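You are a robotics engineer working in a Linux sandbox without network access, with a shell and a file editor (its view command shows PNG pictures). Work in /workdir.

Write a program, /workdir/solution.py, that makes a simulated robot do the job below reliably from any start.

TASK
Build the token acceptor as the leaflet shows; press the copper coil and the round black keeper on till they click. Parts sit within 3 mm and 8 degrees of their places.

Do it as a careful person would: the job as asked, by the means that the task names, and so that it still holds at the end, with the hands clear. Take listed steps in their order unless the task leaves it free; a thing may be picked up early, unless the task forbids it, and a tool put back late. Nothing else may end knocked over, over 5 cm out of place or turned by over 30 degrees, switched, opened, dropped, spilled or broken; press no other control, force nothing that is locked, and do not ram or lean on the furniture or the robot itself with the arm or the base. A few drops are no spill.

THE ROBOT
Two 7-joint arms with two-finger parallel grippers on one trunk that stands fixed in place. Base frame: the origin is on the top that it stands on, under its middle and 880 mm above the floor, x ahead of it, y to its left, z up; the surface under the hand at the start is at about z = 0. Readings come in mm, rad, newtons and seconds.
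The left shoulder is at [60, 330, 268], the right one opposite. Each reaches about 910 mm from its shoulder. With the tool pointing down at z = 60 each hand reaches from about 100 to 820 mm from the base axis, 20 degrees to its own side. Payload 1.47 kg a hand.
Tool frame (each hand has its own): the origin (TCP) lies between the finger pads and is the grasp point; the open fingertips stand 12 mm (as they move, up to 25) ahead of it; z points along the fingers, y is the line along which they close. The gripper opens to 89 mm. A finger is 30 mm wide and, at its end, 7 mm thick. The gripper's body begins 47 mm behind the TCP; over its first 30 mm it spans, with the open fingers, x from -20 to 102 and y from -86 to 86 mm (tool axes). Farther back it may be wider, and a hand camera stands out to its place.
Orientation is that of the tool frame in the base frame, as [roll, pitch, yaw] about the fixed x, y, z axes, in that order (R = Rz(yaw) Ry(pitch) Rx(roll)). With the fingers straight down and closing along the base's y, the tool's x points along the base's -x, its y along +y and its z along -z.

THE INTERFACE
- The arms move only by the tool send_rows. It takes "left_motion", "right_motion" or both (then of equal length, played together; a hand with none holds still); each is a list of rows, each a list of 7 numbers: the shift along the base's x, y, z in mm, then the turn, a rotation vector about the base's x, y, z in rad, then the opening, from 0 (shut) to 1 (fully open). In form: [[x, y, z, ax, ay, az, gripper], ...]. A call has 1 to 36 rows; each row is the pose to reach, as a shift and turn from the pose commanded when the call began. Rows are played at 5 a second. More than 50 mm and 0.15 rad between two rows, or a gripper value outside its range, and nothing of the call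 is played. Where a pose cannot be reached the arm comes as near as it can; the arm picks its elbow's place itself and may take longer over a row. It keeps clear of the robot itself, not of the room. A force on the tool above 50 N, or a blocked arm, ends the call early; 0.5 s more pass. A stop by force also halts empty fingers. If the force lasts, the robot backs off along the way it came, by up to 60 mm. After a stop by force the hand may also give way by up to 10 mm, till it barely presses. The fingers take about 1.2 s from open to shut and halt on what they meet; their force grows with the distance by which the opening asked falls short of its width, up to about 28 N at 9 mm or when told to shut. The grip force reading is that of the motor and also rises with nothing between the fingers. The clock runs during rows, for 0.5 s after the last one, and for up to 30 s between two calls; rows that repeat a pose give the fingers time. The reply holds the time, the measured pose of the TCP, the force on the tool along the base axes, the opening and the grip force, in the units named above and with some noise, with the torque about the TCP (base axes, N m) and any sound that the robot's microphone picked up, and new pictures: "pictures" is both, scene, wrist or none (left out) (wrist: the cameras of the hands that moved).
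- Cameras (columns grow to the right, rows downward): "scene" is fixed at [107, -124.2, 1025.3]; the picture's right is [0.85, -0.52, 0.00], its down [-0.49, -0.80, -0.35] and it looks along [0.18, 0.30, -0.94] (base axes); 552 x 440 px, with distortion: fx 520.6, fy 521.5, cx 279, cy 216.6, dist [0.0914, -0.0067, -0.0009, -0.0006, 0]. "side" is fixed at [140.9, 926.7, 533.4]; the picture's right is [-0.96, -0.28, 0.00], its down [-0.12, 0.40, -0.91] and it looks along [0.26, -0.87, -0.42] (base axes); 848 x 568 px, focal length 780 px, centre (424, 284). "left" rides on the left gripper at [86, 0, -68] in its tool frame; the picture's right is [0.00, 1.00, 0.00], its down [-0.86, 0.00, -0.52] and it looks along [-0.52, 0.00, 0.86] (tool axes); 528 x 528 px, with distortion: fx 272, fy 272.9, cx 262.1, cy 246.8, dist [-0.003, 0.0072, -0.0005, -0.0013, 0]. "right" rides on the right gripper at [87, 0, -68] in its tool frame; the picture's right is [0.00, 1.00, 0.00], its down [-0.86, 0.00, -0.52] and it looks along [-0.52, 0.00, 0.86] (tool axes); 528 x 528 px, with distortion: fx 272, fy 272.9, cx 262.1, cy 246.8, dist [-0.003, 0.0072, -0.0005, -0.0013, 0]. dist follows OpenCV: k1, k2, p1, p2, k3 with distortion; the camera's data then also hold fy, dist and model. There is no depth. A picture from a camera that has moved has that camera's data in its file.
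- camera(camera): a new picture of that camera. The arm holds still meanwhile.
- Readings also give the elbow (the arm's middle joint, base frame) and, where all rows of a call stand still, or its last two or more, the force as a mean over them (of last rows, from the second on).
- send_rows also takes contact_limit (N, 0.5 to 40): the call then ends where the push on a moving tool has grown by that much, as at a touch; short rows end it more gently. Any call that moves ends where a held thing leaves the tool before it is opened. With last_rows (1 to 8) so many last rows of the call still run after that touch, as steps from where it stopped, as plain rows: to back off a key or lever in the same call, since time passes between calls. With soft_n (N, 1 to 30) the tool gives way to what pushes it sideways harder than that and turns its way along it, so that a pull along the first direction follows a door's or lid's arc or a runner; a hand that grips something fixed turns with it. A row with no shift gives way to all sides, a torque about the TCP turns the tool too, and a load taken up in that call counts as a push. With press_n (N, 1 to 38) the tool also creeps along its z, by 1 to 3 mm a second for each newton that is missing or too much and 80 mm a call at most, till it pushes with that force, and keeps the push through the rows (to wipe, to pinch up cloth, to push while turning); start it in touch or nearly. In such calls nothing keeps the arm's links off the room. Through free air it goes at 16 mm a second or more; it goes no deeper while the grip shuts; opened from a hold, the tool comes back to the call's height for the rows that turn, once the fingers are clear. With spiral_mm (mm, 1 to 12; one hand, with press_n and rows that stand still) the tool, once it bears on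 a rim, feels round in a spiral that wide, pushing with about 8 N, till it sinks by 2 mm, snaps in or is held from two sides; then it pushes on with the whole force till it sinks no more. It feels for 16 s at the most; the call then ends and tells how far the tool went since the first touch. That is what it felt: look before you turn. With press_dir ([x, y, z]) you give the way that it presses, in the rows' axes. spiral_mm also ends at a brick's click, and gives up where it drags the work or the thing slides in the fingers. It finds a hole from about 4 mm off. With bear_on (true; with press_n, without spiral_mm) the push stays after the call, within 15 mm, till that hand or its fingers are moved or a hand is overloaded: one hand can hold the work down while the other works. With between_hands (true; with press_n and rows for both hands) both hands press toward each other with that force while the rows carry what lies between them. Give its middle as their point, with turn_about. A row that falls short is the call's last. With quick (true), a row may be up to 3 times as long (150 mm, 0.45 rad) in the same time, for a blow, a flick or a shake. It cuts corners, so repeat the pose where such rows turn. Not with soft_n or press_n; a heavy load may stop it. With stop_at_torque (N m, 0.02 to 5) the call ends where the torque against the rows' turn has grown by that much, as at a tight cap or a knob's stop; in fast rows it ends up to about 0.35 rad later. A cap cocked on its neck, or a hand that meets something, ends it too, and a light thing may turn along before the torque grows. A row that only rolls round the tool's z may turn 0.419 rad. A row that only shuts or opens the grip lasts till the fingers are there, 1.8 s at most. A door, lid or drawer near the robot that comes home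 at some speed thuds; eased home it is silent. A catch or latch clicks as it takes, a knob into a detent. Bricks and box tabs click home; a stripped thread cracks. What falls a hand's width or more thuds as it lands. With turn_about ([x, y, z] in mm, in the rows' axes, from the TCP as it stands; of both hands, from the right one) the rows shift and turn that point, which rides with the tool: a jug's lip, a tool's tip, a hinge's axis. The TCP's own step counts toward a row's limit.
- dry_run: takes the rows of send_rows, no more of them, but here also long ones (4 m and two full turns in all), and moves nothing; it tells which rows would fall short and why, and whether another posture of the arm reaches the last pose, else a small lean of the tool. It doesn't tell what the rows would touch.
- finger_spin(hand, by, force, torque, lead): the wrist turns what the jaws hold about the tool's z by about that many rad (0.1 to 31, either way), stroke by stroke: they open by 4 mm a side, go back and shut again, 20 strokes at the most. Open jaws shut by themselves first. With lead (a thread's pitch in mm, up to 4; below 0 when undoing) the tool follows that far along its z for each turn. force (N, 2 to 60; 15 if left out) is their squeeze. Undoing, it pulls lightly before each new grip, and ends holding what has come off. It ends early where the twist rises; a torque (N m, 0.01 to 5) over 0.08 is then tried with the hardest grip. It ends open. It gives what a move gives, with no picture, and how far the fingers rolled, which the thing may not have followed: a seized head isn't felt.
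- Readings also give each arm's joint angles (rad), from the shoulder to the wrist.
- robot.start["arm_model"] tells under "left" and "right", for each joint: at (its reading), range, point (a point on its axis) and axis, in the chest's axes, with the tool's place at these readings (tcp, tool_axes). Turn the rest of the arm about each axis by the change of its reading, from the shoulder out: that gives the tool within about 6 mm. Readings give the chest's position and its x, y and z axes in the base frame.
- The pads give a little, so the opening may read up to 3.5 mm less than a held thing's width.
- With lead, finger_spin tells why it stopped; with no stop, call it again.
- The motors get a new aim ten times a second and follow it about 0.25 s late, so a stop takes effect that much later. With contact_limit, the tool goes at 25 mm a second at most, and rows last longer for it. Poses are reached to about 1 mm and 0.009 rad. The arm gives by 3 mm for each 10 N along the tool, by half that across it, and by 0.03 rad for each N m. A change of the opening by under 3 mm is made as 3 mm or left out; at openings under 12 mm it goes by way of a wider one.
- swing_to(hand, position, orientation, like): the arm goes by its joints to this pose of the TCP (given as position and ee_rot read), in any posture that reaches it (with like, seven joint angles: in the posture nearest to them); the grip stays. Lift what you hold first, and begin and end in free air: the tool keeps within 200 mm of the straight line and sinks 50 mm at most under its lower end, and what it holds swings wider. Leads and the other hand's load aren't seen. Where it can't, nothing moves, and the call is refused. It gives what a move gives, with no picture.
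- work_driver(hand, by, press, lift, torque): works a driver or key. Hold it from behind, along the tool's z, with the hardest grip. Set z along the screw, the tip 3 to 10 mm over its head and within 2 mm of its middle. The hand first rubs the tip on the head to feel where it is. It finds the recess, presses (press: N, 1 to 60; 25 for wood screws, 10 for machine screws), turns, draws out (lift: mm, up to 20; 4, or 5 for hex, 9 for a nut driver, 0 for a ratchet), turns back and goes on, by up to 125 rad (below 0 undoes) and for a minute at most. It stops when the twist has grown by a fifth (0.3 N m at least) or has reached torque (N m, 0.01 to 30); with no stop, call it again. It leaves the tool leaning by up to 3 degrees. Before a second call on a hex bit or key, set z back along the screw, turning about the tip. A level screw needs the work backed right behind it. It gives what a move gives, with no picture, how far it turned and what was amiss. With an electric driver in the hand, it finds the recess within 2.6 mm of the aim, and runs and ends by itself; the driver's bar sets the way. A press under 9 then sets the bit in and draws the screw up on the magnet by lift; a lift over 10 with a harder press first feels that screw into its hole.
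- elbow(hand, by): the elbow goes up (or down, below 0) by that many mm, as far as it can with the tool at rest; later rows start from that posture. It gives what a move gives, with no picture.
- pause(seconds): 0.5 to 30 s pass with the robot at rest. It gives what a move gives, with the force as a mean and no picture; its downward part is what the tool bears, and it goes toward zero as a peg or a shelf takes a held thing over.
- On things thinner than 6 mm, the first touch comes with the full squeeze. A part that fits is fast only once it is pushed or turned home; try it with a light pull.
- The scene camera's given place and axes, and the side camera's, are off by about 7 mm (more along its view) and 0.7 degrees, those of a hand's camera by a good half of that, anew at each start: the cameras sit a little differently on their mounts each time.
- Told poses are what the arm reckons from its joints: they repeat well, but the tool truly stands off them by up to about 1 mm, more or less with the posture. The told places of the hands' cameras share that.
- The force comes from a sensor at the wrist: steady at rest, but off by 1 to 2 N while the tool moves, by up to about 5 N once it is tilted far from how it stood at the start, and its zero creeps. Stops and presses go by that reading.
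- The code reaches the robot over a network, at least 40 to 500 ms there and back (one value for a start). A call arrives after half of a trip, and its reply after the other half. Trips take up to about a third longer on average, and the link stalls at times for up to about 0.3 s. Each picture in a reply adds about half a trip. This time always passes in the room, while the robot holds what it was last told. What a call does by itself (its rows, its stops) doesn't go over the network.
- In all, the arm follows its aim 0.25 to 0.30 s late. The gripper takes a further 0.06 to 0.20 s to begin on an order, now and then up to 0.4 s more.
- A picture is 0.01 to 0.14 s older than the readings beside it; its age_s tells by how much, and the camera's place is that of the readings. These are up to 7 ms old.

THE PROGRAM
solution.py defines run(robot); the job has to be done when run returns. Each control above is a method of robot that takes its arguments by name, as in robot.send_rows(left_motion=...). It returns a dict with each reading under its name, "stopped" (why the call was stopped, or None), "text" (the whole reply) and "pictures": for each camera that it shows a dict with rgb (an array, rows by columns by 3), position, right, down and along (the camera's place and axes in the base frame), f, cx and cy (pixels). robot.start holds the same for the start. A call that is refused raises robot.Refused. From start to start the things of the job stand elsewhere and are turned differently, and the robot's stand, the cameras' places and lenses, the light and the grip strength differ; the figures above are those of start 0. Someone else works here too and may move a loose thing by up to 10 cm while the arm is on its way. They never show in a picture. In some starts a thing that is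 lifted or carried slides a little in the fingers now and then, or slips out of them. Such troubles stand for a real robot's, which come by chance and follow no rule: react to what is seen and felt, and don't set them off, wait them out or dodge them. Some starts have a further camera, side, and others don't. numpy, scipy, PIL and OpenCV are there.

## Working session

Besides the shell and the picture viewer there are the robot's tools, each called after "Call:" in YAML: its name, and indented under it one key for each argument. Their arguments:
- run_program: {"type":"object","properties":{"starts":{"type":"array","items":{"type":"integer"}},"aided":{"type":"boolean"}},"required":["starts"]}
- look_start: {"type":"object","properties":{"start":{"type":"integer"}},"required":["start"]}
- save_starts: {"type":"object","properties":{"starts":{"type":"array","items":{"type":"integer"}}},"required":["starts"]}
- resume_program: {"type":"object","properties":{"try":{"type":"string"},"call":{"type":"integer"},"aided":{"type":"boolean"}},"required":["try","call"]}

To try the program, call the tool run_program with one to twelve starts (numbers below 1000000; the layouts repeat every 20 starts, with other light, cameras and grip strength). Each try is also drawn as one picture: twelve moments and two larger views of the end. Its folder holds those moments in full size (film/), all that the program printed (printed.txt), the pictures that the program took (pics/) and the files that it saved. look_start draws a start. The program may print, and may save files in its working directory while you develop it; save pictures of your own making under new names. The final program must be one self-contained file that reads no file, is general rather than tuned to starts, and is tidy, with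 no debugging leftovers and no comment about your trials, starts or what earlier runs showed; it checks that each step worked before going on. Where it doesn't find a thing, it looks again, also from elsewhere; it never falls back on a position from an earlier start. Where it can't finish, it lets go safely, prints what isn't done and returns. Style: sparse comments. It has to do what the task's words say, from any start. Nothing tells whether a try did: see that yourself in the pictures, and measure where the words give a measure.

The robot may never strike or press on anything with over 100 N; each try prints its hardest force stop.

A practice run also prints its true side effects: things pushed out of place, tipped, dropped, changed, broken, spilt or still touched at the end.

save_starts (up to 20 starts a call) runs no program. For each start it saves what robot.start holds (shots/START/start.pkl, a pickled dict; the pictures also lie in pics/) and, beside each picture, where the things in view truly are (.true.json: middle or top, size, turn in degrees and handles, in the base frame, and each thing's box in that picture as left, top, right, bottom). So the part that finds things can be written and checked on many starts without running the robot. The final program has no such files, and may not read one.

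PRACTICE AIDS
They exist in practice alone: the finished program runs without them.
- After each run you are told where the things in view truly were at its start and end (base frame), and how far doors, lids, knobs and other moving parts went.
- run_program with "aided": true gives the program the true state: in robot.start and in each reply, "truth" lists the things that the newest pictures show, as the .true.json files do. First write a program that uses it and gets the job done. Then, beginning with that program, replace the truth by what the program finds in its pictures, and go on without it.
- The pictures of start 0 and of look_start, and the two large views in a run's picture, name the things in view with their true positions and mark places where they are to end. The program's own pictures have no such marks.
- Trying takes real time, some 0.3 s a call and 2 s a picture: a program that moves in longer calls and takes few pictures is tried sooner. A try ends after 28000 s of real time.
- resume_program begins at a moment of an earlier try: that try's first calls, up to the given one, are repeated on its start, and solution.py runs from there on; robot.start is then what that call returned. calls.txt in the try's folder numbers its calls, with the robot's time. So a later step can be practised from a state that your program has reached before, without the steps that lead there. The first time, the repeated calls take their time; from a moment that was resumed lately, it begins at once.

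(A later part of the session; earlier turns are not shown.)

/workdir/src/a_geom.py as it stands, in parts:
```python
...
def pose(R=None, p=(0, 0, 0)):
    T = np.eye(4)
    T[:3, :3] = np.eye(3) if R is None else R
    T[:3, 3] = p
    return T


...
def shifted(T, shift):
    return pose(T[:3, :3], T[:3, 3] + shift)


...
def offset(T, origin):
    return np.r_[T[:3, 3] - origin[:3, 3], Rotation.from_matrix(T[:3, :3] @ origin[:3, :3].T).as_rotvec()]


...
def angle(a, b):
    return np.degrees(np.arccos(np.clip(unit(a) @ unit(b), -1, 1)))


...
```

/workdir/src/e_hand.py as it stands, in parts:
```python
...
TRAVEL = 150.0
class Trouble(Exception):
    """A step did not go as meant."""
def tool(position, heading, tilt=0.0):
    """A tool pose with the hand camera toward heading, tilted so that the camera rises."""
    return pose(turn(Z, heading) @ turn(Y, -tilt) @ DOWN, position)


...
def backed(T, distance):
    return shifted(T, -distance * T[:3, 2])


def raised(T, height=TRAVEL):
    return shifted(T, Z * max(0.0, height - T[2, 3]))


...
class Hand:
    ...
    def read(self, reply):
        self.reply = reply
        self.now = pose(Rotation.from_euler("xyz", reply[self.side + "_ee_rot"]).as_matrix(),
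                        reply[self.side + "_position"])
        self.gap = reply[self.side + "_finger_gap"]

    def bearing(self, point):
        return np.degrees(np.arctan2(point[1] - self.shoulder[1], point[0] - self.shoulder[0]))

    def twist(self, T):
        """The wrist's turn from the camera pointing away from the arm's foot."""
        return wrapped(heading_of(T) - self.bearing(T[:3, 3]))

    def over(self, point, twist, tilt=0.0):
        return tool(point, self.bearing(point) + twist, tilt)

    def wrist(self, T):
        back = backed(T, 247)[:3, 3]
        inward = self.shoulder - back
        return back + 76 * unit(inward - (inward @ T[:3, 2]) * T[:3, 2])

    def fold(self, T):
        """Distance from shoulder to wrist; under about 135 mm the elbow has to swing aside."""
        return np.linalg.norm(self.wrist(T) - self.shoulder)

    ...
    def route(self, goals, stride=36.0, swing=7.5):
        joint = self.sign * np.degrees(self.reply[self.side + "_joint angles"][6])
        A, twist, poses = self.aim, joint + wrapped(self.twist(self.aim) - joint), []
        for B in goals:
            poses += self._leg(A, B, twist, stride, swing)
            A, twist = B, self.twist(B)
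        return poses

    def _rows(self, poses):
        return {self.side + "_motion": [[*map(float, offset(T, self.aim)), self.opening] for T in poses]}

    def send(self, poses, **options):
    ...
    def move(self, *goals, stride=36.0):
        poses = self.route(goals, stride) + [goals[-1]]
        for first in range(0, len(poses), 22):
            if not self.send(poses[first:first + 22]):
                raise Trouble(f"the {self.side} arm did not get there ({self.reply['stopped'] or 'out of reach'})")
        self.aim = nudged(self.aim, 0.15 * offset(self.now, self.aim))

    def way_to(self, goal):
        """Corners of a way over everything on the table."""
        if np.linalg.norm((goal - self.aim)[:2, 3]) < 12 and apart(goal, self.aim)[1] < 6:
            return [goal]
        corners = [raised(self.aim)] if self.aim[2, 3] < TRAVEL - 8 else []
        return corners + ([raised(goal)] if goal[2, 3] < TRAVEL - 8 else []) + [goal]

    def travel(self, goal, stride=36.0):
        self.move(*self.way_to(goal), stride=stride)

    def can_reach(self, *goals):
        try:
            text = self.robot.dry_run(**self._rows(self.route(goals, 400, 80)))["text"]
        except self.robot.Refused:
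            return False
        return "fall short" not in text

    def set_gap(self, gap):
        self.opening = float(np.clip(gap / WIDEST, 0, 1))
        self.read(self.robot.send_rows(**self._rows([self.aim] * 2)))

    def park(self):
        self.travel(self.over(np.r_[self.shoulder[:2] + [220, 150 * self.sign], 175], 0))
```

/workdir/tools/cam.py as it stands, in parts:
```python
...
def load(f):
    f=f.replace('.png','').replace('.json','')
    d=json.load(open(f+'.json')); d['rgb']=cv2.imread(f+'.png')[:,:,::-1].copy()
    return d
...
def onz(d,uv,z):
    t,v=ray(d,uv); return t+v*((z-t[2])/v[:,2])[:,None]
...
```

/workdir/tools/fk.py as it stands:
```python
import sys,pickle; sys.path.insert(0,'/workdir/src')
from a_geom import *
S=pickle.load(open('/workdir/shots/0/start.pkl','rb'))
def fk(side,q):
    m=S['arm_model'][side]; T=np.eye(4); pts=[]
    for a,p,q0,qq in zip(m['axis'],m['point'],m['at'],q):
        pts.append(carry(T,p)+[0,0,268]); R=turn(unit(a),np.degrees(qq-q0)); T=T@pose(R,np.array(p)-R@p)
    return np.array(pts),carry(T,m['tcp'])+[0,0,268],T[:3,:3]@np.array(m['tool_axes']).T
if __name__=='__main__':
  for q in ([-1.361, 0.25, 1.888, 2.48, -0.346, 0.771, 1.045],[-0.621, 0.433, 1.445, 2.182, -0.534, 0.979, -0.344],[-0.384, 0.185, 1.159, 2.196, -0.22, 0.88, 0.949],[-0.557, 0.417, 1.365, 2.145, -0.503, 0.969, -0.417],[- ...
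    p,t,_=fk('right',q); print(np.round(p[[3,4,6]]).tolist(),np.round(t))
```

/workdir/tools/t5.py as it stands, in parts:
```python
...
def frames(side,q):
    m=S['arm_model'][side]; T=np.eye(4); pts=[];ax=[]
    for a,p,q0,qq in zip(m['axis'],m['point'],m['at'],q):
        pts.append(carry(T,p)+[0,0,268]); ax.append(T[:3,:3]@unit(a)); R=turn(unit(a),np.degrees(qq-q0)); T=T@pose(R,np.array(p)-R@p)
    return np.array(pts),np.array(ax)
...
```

View /workdir/out/a.png

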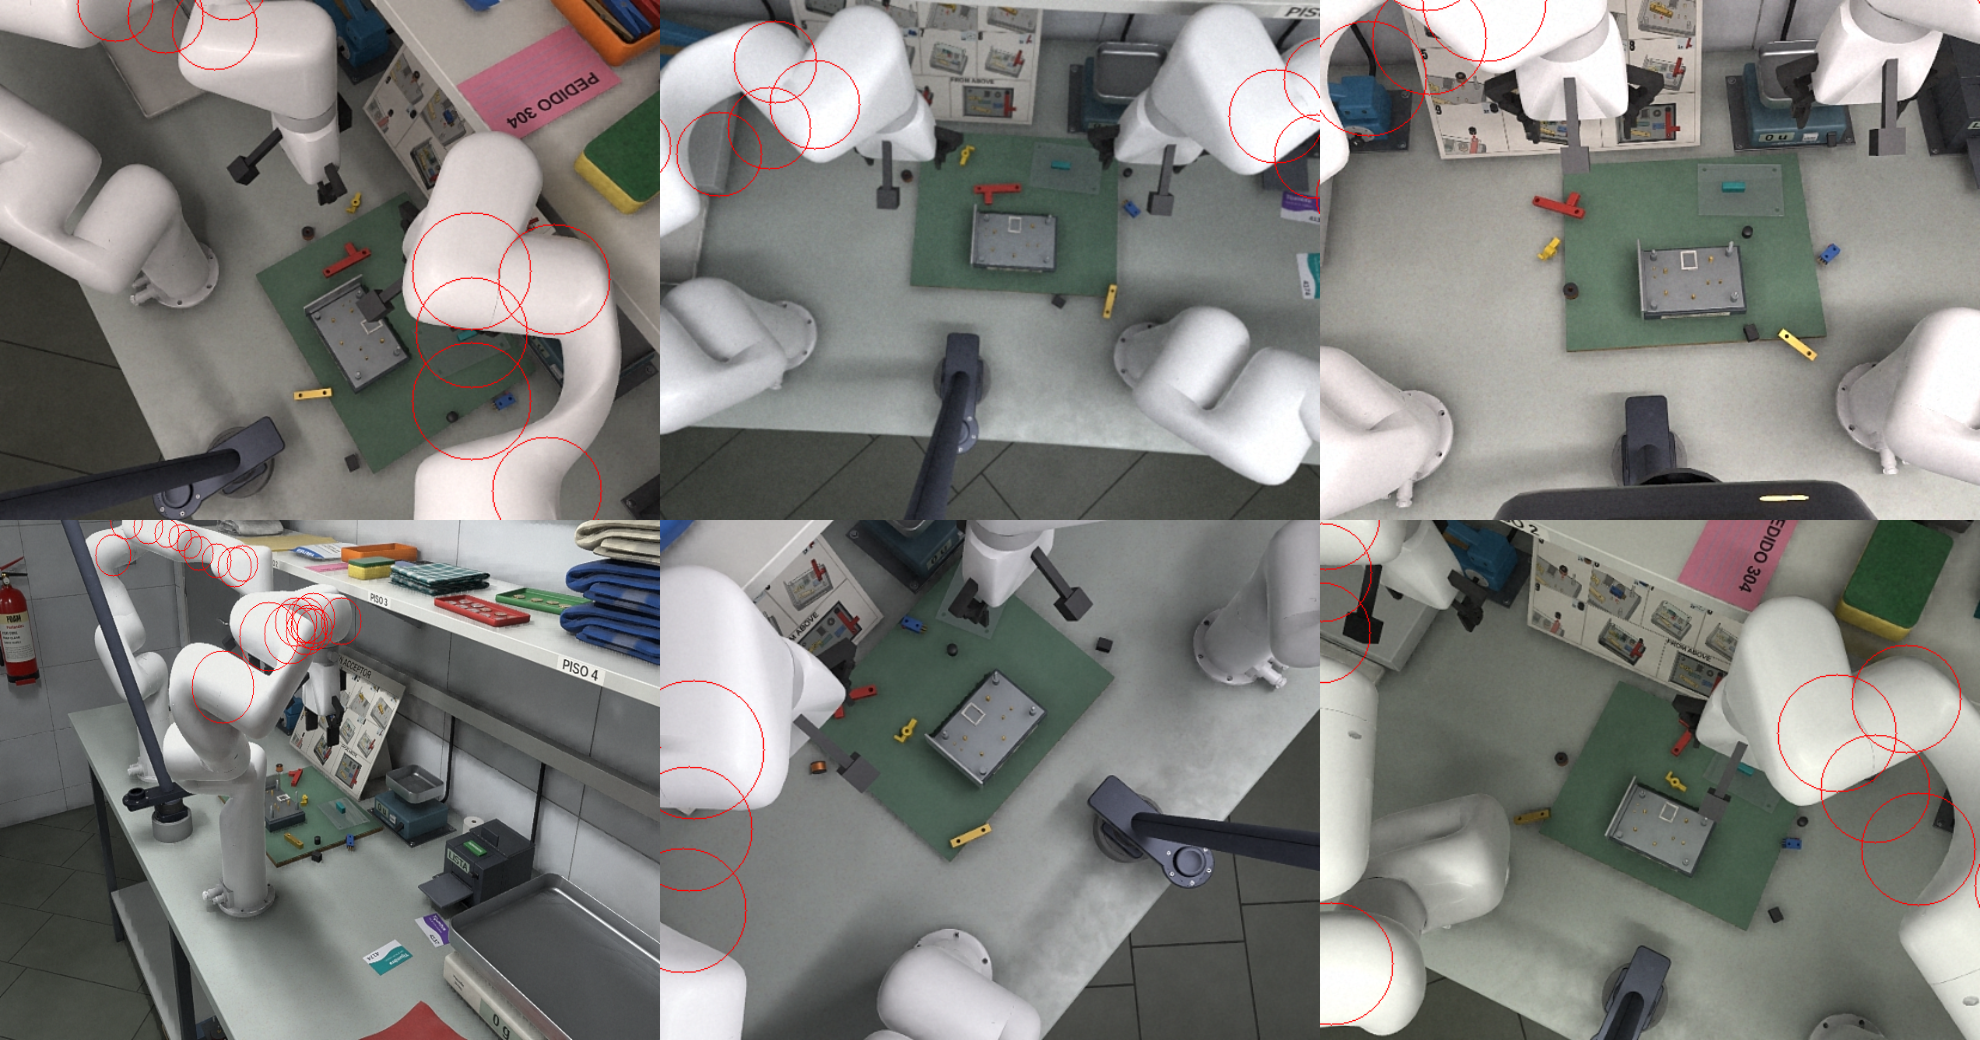

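```bash
cd /workdir; cat > tools/t6.py <<'E'
import sys,re,glob,json; sys.path.insert(0,'tools')
from t5 import *
from cam import onz
from scipy.optimize import least_squares
def balls2(side,q):
    p,a=frames(side,q); sg=1 if side=='right' else -1
    W=p[4]; f=a[4]*sg; b=-a[5]*sg
    return [(W+b*d-f*s,r) for s,d,r in ((0,0,45),(0,60,42),(50,78,25),(100,55,28),(160,0,48),(200,10,50),(250,35,45),(300,60,40))]+[(p[3],50),(p[3]+b*70,45)]
def clear(side,q):
    c=[np.hypot(max(0,375-P[0]),max(0,515-P[2]))-r for P,r in balls2(side,q)]
    return round(min(c)),int(np.argmin(c))
def ik(side,T,sw=0):
    sg=1 if side=='left' else -1; base=np.array([60,330*sg]); d=T[:2,3]-base; az=np.arctan2(d[1],d[0])
    def r(q):
        _,t,R=fk(side,q); return np.r_[t-T[:3,3],100*Rotation.from_matrix(R@T[:3,:3].T).as_rotvec(),100*(q[2]-sw)]
    return least_squares(r,[-sg*az,0,0,2.4,0,0.8,0]).x
if __name__=='__main__':
  print('hit',clear('right',[-0.621, 0.433, 1.445, 2.182, -0.534, 0.979, -0.344]))
  out=[]
  for f in glob.glob('runs/009*/printed.txt'):
    for l in open(f):
        m=re.search(r'\[(.*?)\]',l)
        if m and m.group(1).count(',')==6:
            q=eval(m.group(0)); c=[(abs(fk(s,q)[1][1]),s) for s in('left','right')]
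            side='left' if fk('left',q)[1][1]>0 and fk('left',q)[1][1]<345 and not(-345<fk('right',q)[1][1]<0 and 0) else 'right'
            out.append((clear('right',q),np.round(fk('right',q)[1]).tolist(),f[9:16]))
  for o in sorted(out)[:8]: print(o)
  sys.path.insert(0,'src'); from e_hand import tool
  for p in ([400,-16,147],[471,-29,150],[471,-29,120],[471,-29,100],[385,-20,170],[385,-220,170],[450,-26,150],[440,-290,150],[255,70,150],[228,-20,200],[340,0,150],[365,-20,165]):
    T=tool(p,np.degrees(np.arctan2(p[1]+330,p[0]-60)))
    print(p,[clear('right',ik('right',T,sw)) for sw in (-0.6,0,0.6,1.2)])
  d=load('shots/0/pics/000_scene'); print(onz(d,[[381,92],[480,214],[310,8]],540))
E
python3 tools/t6.py
```

```text
hit (19, 6)
((15, 5), [413.0, -20.0, 147.0], 'start10')
((18, 5), [450.0, -26.0, 126.0], 'start9/')
((19, 6), [400.0, -23.0, 146.0], 'start0/')
((23, 4), [450.0, -26.0, 126.0], 'start9/')
((23, 7), [398.0, -133.0, 114.0], 'start0/')
((31, 4), [464.0, -120.0, 128.0], 'start7/')
((32, 3), [413.0, -20.0, 148.0], 'start10')
((33, 4), [465.0, -120.0, 128.0], 'start7/')
[400, -16, 147] [(52, 3), (47, 3), (42, 3), (34, 3)]
[471, -29, 150] [(32, 3), (23, 4), (8, 4), (-20, 5)]
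[471, -29, 120] [(43, 4), (26, 4), (8, 5), (-40, 7)]
[471, -29, 100] [(49, 4), (29, 5), (6, 5), (-32, 7)]
[385, -20, 170] [(46, 2), (46, 2), (46, 2), (46, 2)]
[385, -220, 170] [(59, 1), (65, 1), (73, 0), (67, 0)]
[450, -26, 150] [(35, 3), (30, 3), (25, 4), (-2, 5)]
[440, -290, 150] [(59, 3), (67, 3), (74, 0), (73, 0)]
[255, 70, 150] [(108, 2), (107, 2), (105, 2), (102, 2)]
[228, -20, 200] [(86, 2), (105, 1), (126, 1), (168, 1)]
[340, 0, 150] [(73, 2), (74, 2), (74, 2), (77, 2)]
[365, -20, 165] [(54, 2), (55, 2), (57, 2), (62, 2)]
[[371.46888125  97.4747294  540.        ]
 [372.66754358 -68.80140965 540.        ]
 [365.93957322 232.31334669 540.        ]]
```

```bash
cd /workdir; cp solution.py tools/collect.py; cat > solution.py <<'E'
import sys; sys.path.insert(0,'/workdir/src')
from e_hand import *
def swing(h,T,j3=-0.5):
    b=np.radians(h.bearing(T[:3,3])); r=np.linalg.norm((T[:3,3]-h.shoulder)[:2])
    j2=(r-440)/260
    like=[-h.sign*b-j3*np.cos(j2),j2,j3,2.35-0.9*j2,0,0.8,h.sign*np.radians(h.twist(T))]
    t=h.reply['t']
    try: h.read(h.robot.swing_to(hand=h.side,position=T[:3,3].tolist(),orientation=Rotation.from_matrix(T[:3,:3]).as_euler('xyz').tolist(),like=[float(v) for v in like]))
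    except h.robot.Refused as e: print('refused',e); return
    h.aim=T
    print(np.round(T[:3,3]),np.round(like,2),h.reply[h.side+'_joint angles'],round(h.reply['t']-t,1),np.round(offset(h.now,T)[:3],1),h.reply['stopped'])
def run(robot):
    L,R=Hand(robot,'left'),Hand(robot,'right')
    for h in (L,R):
        h.move(pose(h.aim[:3,:3],[min(h.aim[0,3],285),h.aim[1,3],205])); h.park()
    for p,tw in (([400,-200,150],45),([460,-29,130],-45),([255,-80,150],120),([200,-180,150],-120),([255,70,150],0),([300,-250,150],0)):
        swing(R,R.over(p,tw))
    print(R.reply['text'].split('\n')[-2:])
    swing(L,L.over([420,100,140],30)); swing(L,L.over([280,480,175],0))
    swing(R,R.over([260,-230,150],0),0)
    for p in ([165,-258,38],[184,-281,38],[154,-224,38]):
        for tw in (0,45,-45):
            out=[]
            for tilt in (-10,-16,-22,-28):
                T=R.over(p,tw,tilt); A=backed(T,45)
                x=robot.dry_run(**R._rows(R.route([raised(A),A,T],400,80)))['text']
                out.append((round(R.fold(T)),'ok' if 'every' in x else x[x.index('(')+1:][:46]))
            print(p,tw,out)
    T=R.over([270,-100,125],30); R.travel(T)
    for k in range(10):
        R.send([shifted(R.aim,[-0.2,0.15,0])]*2); print(np.round(offset(R.now,R.aim)[:3],1),R.reply['right_joint angles'])
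    for k in range(6):
        R.send([shifted(R.aim,[0,0,-1.5])]*2); print(np.round(offset(R.now,R.aim)[:3],1),R.reply['right_joint angles'])
E
```

```text
(no output)
```

Call:
run_program:
  starts: [5]

```text
start 5: the program ran to its end; ended at 81 s after 68 calls; force stops 0; side effects: none; picture: runs/010_start5/film.png
truly, at the start (base frame, mm): token rail middle [157.0, -256.0, 16.0], turned -9.0 degrees; slug magnet middle [150.0, -165.0, 8.0], turned 62.0 degrees; weighing rocker middle [423.0, 23.0, 19.0], turned -14.0 degrees; credit switch middle [342.0, -296.0, 6.0], turned 42.0 degrees; gate plate middle [412.0, -170.0, 22.0], turned -94.0 degrees; return lever middle [349.0, -41.0, 18.0], turned -174.0 degrees; lockout coil middle [379.0, 135.0, 8.0], turned 134.0 degrees; lever keeper middle [412.0, -289.0, 8.0], turned -28.0 degrees; token acceptor chassis middle [255.0, -78.0, 49.0], turned -90.0 degrees; order card middle [445.0, -60.0, 541.0], turned -180.0 degrees; token acceptor work board middle [320.0, -80.0, 6.0], turned -90.0 degrees; counter zero key middle [492.0, -288.0, 33.0], slid to -0.0 (shut 0.0, open 3.0); token counter switch middle [485.0, -323.0, 29.0], turned to -0.0 degrees (shut 0.0, open 40.0); token counter weighing pan middle [570.0, -270.0, 85.0], slid to 0.0 (shut -2.0, open 24.0); token acceptor leaflet middle [597.0, 111.0, 133.0], turned -89.0 degrees; print key middle [502.0, -570.0, 98.0], slid to -0.0 (shut 0.0, open 3.0)
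truly, at the end (base frame, mm): token rail middle [157.0, -256.0, 16.0], turned -9.0 degrees; slug magnet middle [150.0, -165.0, 8.0], turned 62.0 degrees; weighing rocker middle [423.0, 23.0, 19.0], turned -14.0 degrees; credit switch middle [342.0, -296.0, 6.0], turned 42.0 degrees; gate plate middle [412.0, -170.0, 22.0], turned -94.0 degrees; return lever middle [349.0, -41.0, 18.0], turned -174.0 degrees; lockout coil middle [379.0, 135.0, 8.0], turned 134.0 degrees; lever keeper middle [412.0, -289.0, 8.0], turned -28.0 degrees; token acceptor chassis middle [255.0, -78.0, 49.0], turned -90.0 degrees; token acceptor work board middle [320.0, -80.0, 6.0], turned -90.0 degrees; weighing tray middle [230.0, 620.0, 6.0], turned -90.0 degrees; sealer time dial middle [526.0, 430.0, 27.0], turned to 0.0 degrees (shut 0.0, open 180.0); counter zero key middle [492.0, -288.0, 33.0], slid to -0.0 (shut 0.0, open 3.0); token counter switch middle [485.0, -323.0, 29.0], turned to -0.0 degrees (shut 0.0, open 40.0); sealer arm middle [580.0, 619.0, 148.0], turned to -0.0 degrees (shut 0.0, open 20.0); token counter weighing pan middle [570.0, -270.0, 85.0], slid to 0.0 (shut -2.0, open 24.0)
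truly, parts that move: counter zero key slides from 0 (shut) to 3 (open) mm: -0 at the start, -0 to -0 on the way, -0 at the end; token counter switch turns from 0 (shut) to 40 (open) degrees: -0 at the start, -0 to -0 on the way, -0 at the end; token counter weighing pan slides from -2 (shut) to 24 (open) mm: 0 at the start, 0 to 0 on the way, 0 at the end; print key slides from 0 (shut) to 3 (open) mm: -0 at the start, -0 to -0 on the way, -0 at the end; sealer time dial turns from 0 (shut) to 180 (open) degrees: 0 at the start, 0 to 0 on the way, 0 at the end; sealer arm turns from 0 (shut) to 20 (open) degrees: -0 at the start, -0 to -0 on the way, -0 at the end; ticket printer switch turns from 0 (shut) to 40 (open) degrees: 40 at the start, 40 to 40 on the way, 40 at the end; ticket printer lid turns from 0 (shut) to 100 (open) degrees: -0 at the start, -0 to -0 on the way, -0 at the end
]', 'chest axes: [[1.0, -0.0001, 0.0], [0.0001, 1.0, 0.0], [0.0, 0.0, 1.0]]']
[420. 100. 140.] [ 1.07 -0.05 -0.5   2.39  0.    0.8   0.52] [0.935, -0.017, -0.365, 2.332, -0.01, 0.829, 0.531] 33.2 [ 0.  -0.5 -0.3] None
[280. 480. 175.] [-0.21 -0.67 -0.5   2.95  0.    0.8   0.  ] [-0.335, -0.705, -0.258, 2.78, -0.185, 1.058, 0.159] 2.6 [-0.3  0.1  0.2] None
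[ 260. -230.  150.] [ 0.46 -0.83  0.    3.1   0.    0.8  -0.  ] [0.456, -0.869, 0.01, 2.953, 0.009, 1.052, -0.005] 6.8 [-0.3  0.4 -0.3] None
[165, -258, 38] 0 [(99, 'ok'), (126, 'ok'), (152, 'ok'), (178, 'ok')]
[165, -258, 38] 45 [(89, 'row 7: joint 2, 4 at its end (1 is at the shou'), (111, 'ok'), (134, 'ok'), (158, 'ok')]
[165, -258, 38] -45 [(89, 'row 7: joint 2, 4 at its end (1 is at the shou'), (111, "row 7: the arm would meet the robot's body; sh"), (134, "row 7: the arm would meet the robot's body; sh"), (158, "row 7: the arm would meet the robot's body; sh")]
[184, -281, 38] 0 [(105, 'ok'), (131, 'ok'), (158, 'ok'), (184, 'ok')]
[184, -281, 38] 45 [(94, 'ok'), (117, 'ok'), (140, 'ok'), (163, 'ok')]
[184, -281, 38] -45 [(94, 'row 7: joint 2, 4 at its end (1 is at the shou'), (117, 'ok'), (140, 'ok'), (163, 'ok')]
[154, -224, 38] 0 [(113, 'ok'), (140, 'ok'), (166, 'ok'), (192, 'ok')]
[154, -224, 38] 45 [(102, 'ok'), (125, 'ok'), (147, 'ok'), (171, 'ok')]
[154, -224, 38] -45 [(102, 'ok'), (125, 'ok'), (147, 'ok'), (171, 'ok')]
[0.5 0.1 0. ] [0.796, -0.382, 0.035, 2.738, 0.019, 0.789, -0.538]
[ 0.7 -0.   0. ] [0.796, -0.38, 0.035, 2.738, 0.019, 0.789, -0.538]
[-0.3  0.6 -0.1] [0.798, -0.382, 0.038, 2.738, 0.021, 0.789, -0.534]
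[-0.1  0.5 -0.1] [0.798, -0.382, 0.038, 2.738, 0.021, 0.789, -0.534]
[ 0.1  0.3 -0.1] [0.798, -0.382, 0.038, 2.738, 0.021, 0.789, -0.534]
[ 0.3  0.1 -0.1] [0.798, -0.382, 0.038, 2.738, 0.021, 0.789, -0.534]
[ 0.5  0.  -0.1] [0.798, -0.382, 0.038, 2.738, 0.021, 0.789, -0.534]
[-0.3  0.9 -0.2] [0.799, -0.382, 0.042, 2.738, 0.023, 0.789, -0.531]
[-0.   0.7 -0.2] [0.799, -0.382, 0.04, 2.738, 0.023, 0.789, -0.531]
[ 0.2  0.6 -0.2] [0.799, -0.382, 0.04, 2.738, 0.023, 0.789, -0.531]
[-0.   0.6  0.1] [0.799, -0.379, 0.042, 2.738, 0.023, 0.785, -0.531]
[-0.   0.6 -0.3] [0.799, -0.374, 0.042, 2.742, 0.023, 0.777, -0.531]
[0.1 0.5 0.1] [0.799, -0.37, 0.042, 2.744, 0.023, 0.773, -0.531]
[ 0.1  0.4 -0.3] [0.799, -0.365, 0.042, 2.745, 0.023, 0.766, -0.531]
[-0.1  0.6  0.2] [0.799, -0.363, 0.042, 2.747, 0.023, 0.761, -0.531]
[ 0.2  0.8 -0.5] [0.799, -0.356, 0.042, 2.749, 0.023, 0.752, -0.531]
```

```bash
cd /workdir; head -8 runs/010_start5/printed.txt | cut -c1-220; sed -e 's/^                print(n,tw,tilt.*$//' tools/collect.py > solution.py
python3 - <<'E'
s=open('/workdir/src/e_hand.py').read()
s=s.replace('''    def travel(self, goal, stride=36.0):
        self.move(*self.way_to(goal), stride=stride)
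''','''    def travel(self, goal, stride=36.0):
        """Go to goal over everything on the table; the long leg goes by joints, with the elbow kept back."""
        corners = self.way_to(goal)
        top = 1 if len(corners) > 1 and self.aim[2, 3] < TRAVEL - 8 else 0
        if np.linalg.norm((goal - self.aim)[:2, 3]) < 60:
            return self.move(*corners, stride=stride)
        if top:
            self.move(corners[0], stride=stride)
        self.swing(corners[top])
        if corners[top + 1:]:
            self.move(goal, stride=stride)

    def swing(self, T):
        lean = np.clip((np.linalg.norm((self.wrist(T) - self.shoulder)[:2]) - 365) / 260, -1, 0.6)
        swivel = np.interp(T[0, 3], [280, 420], [0, -0.7])
        like = [-self.sign * np.radians(self.bearing(T[:3, 3])) - swivel * np.cos(lean), lean, swivel,
                min(2.35 - 0.9 * lean, 3.0), 0, 0.9, self.sign * np.radians(self.twist(T))]
        angles = Rotation.from_matrix(T[:3, :3]).as_euler("xyz")
        try:
            self.read(self.robot.swing_to(hand=self.side, position=T[:3, 3].tolist(), orientation=angles.tolist(),
                                          like=[float(q) for q in like]))
        except self.robot.Refused:
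            return self.move(T)
        self.aim = self.now if self.reply["stopped"] else T
        if self.reply["stopped"]:
            raise Trouble(f"the {self.side} arm did not get there ({self.reply['stopped']})")
''')
open('/workdir/src/e_hand.py','w').write(s)
s=open('/workdir/solution.py').read()
s=s.replace("gap=h.gap,","gap=h.gap,q=h.reply[h.side+'_joint angles'],")
open('/workdir/solution.py','w').write(s)
E
cat > tools/t7.py <<'E'
import sys; sys.path.insert(0,'tools')
from t6 import *
from e_hand import tool
def T(p): return tool(p,np.degrees(np.arctan2(p[1]+330,p[0]-60)))
P=[[280,-480,175],[470,-29,150],[200,-180,150],[255,120,150],[440,-290,150],[147,0,150],[250,-280,150]]
Q=[ik('right',T(p),np.interp(p[0],[280,420],[0,-0.7])) for p in P]
for i,j in itertools.combinations(range(len(P)),2):
    ts=[fk('right',Q[i]+(Q[j]-Q[i])*s) for s in np.linspace(0,1,11)]
    print(P[i],P[j],'z',round(min(t[1][2] for t in ts)),round(max(t[1][2] for t in ts)),'xmax',round(max(t[1][0] for t in ts)),'tilt',round(max(angle(t[2][:,2],-Z) for t in ts),1),'clear',min(clear('right',Q[i]+(Q[j]-Q[i])*s)[0] for s in np.linspace(0,1,11)))
E
python3 tools/t7.py
```

```text
[ 400. -200.  150.] [ 0.84 -0.29 -0.5   2.61  0.    0.8  -0.79] [0.768, -0.264, -0.393, 2.536, -0.138, 0.857, -0.672] 2.3 [-0.3  1.  -0.3] None
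[460. -29. 130.] [ 1.13  0.23 -0.5   2.14  0.    0.8   0.79] [1.0, 0.234, -0.37, 2.066, 0.108, 0.857, 0.709] 2.5 [-0.5  0.7 -0.2] None
[255. -80. 150.] [ 1.35 -0.47 -0.5   2.78  0.    0.8  -2.09] [1.25, -0.443, -0.342, 2.683, -0.183, 0.888, -1.951] 4.0 [-0.4  0.  -0.4] None
[ 200. -180.  150.] [ 1.13 -0.9  -0.5   3.16  0.    0.8   2.09] [0.953, -0.984, -0.145, 2.993, -0.131, 1.127, 2.204] 5.6 [0.4 0.4 0.5] None
[255.  70. 150.] [ 1.62  0.02 -0.5   2.33  0.    0.8  -0.  ] [1.452, 0.023, -0.335, 2.253, 0.005, 0.869, -0.003] 3.5 [0.2 0.4 0. ] None
[ 300. -250.  150.] [ 0.7  -0.72 -0.5   3.    0.    0.8  -0.  ] [0.55, -0.724, -0.241, 2.871, -0.187, 0.984, 0.152] 2.3 [ 0.4 -0.2  0. ] None
['chest position: [-0.1, 0.2, 268.0]', 'chest axes: [[1.0, -0.0001, 0.0], [0.0001, 1.0, 0.0], [0.0, 0.0, 1.0]]']
[420. 100. 140.] [ 1.07 -0.05 -0.5   2.39  0.    0.8   0.52] [0.935, -0.017, -0.365, 2.332, -0.01, 0.829, 0.531] 33.2 [ 0.  -0.5 -0.3] None
[280, -480, 175] [470, -29, 150] z 150 185 xmax 481 tilt 9.6 clear 23
[280, -480, 175] [200, -180, 150] z 150 175 xmax 303 tilt 0.0 clear 130
[280, -480, 175] [255, 120, 150] z 150 189 xmax 422 tilt 0.0 clear 36
[280, -480, 175] [440, -290, 150] z 150 177 xmax 440 tilt 4.1 clear 58
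[280, -480, 175] [147, 0, 150] z 150 175 xmax 352 tilt 0.0 clear 88
[280, -480, 175] [250, -280, 150] z 150 175 xmax 289 tilt 0.0 clear 137
[470, -29, 150] [200, -180, 150] z 150 188 xmax 470 tilt 12.5 clear 34
[470, -29, 150] [255, 120, 150] z 141 150 xmax 470 tilt 1.4 clear 34
[470, -29, 150] [440, -290, 150] z 150 157 xmax 481 tilt 0.7 clear 23
[470, -29, 150] [147, 0, 150] z 145 152 xmax 470 tilt 5.8 clear 34
[470, -29, 150] [250, -280, 150] z 150 192 xmax 470 tilt 13.1 clear 30
[200, -180, 150] [255, 120, 150] z 150 194 xmax 258 tilt 0.0 clear 89
[200, -180, 150] [440, -290, 150] z 150 170 xmax 440 tilt 6.4 clear 58
[200, -180, 150] [147, 0, 150] z 150 163 xmax 200 tilt 0.0 clear 157
[200, -180, 150] [250, -280, 150] z 150 150 xmax 250 tilt 0.0 clear 171
[255, 120, 150] [440, -290, 150] z 150 166 xmax 448 tilt 3.9 clear 34
[255, 120, 150] [147, 0, 150] z 150 159 xmax 255 tilt 0.0 clear 103
[255, 120, 150] [250, -280, 150] z 150 198 xmax 314 tilt 0.0 clear 58
[440, -290, 150] [147, 0, 150] z 150 155 xmax 440 tilt 1.2 clear 58
[440, -290, 150] [250, -280, 150] z 150 172 xmax 440 tilt 6.8 clear 58
[147, 0, 150] [250, -280, 150] z 150 165 xmax 258 tilt 0.0 clear 132
```

```bash
cd /workdir; sed -i 's/np.interp(T\[0, 3\], \[280, 420\], \[0, -0.7\])/np.interp(T[0, 3], [260, 440], [0, -0.9])/' src/e_hand.py; sed -i 's/((385,170),(228,200))/((375,165),(228,200))/' solution.py; cp solution.py tools/collect.py
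```

```text
(no output)
```

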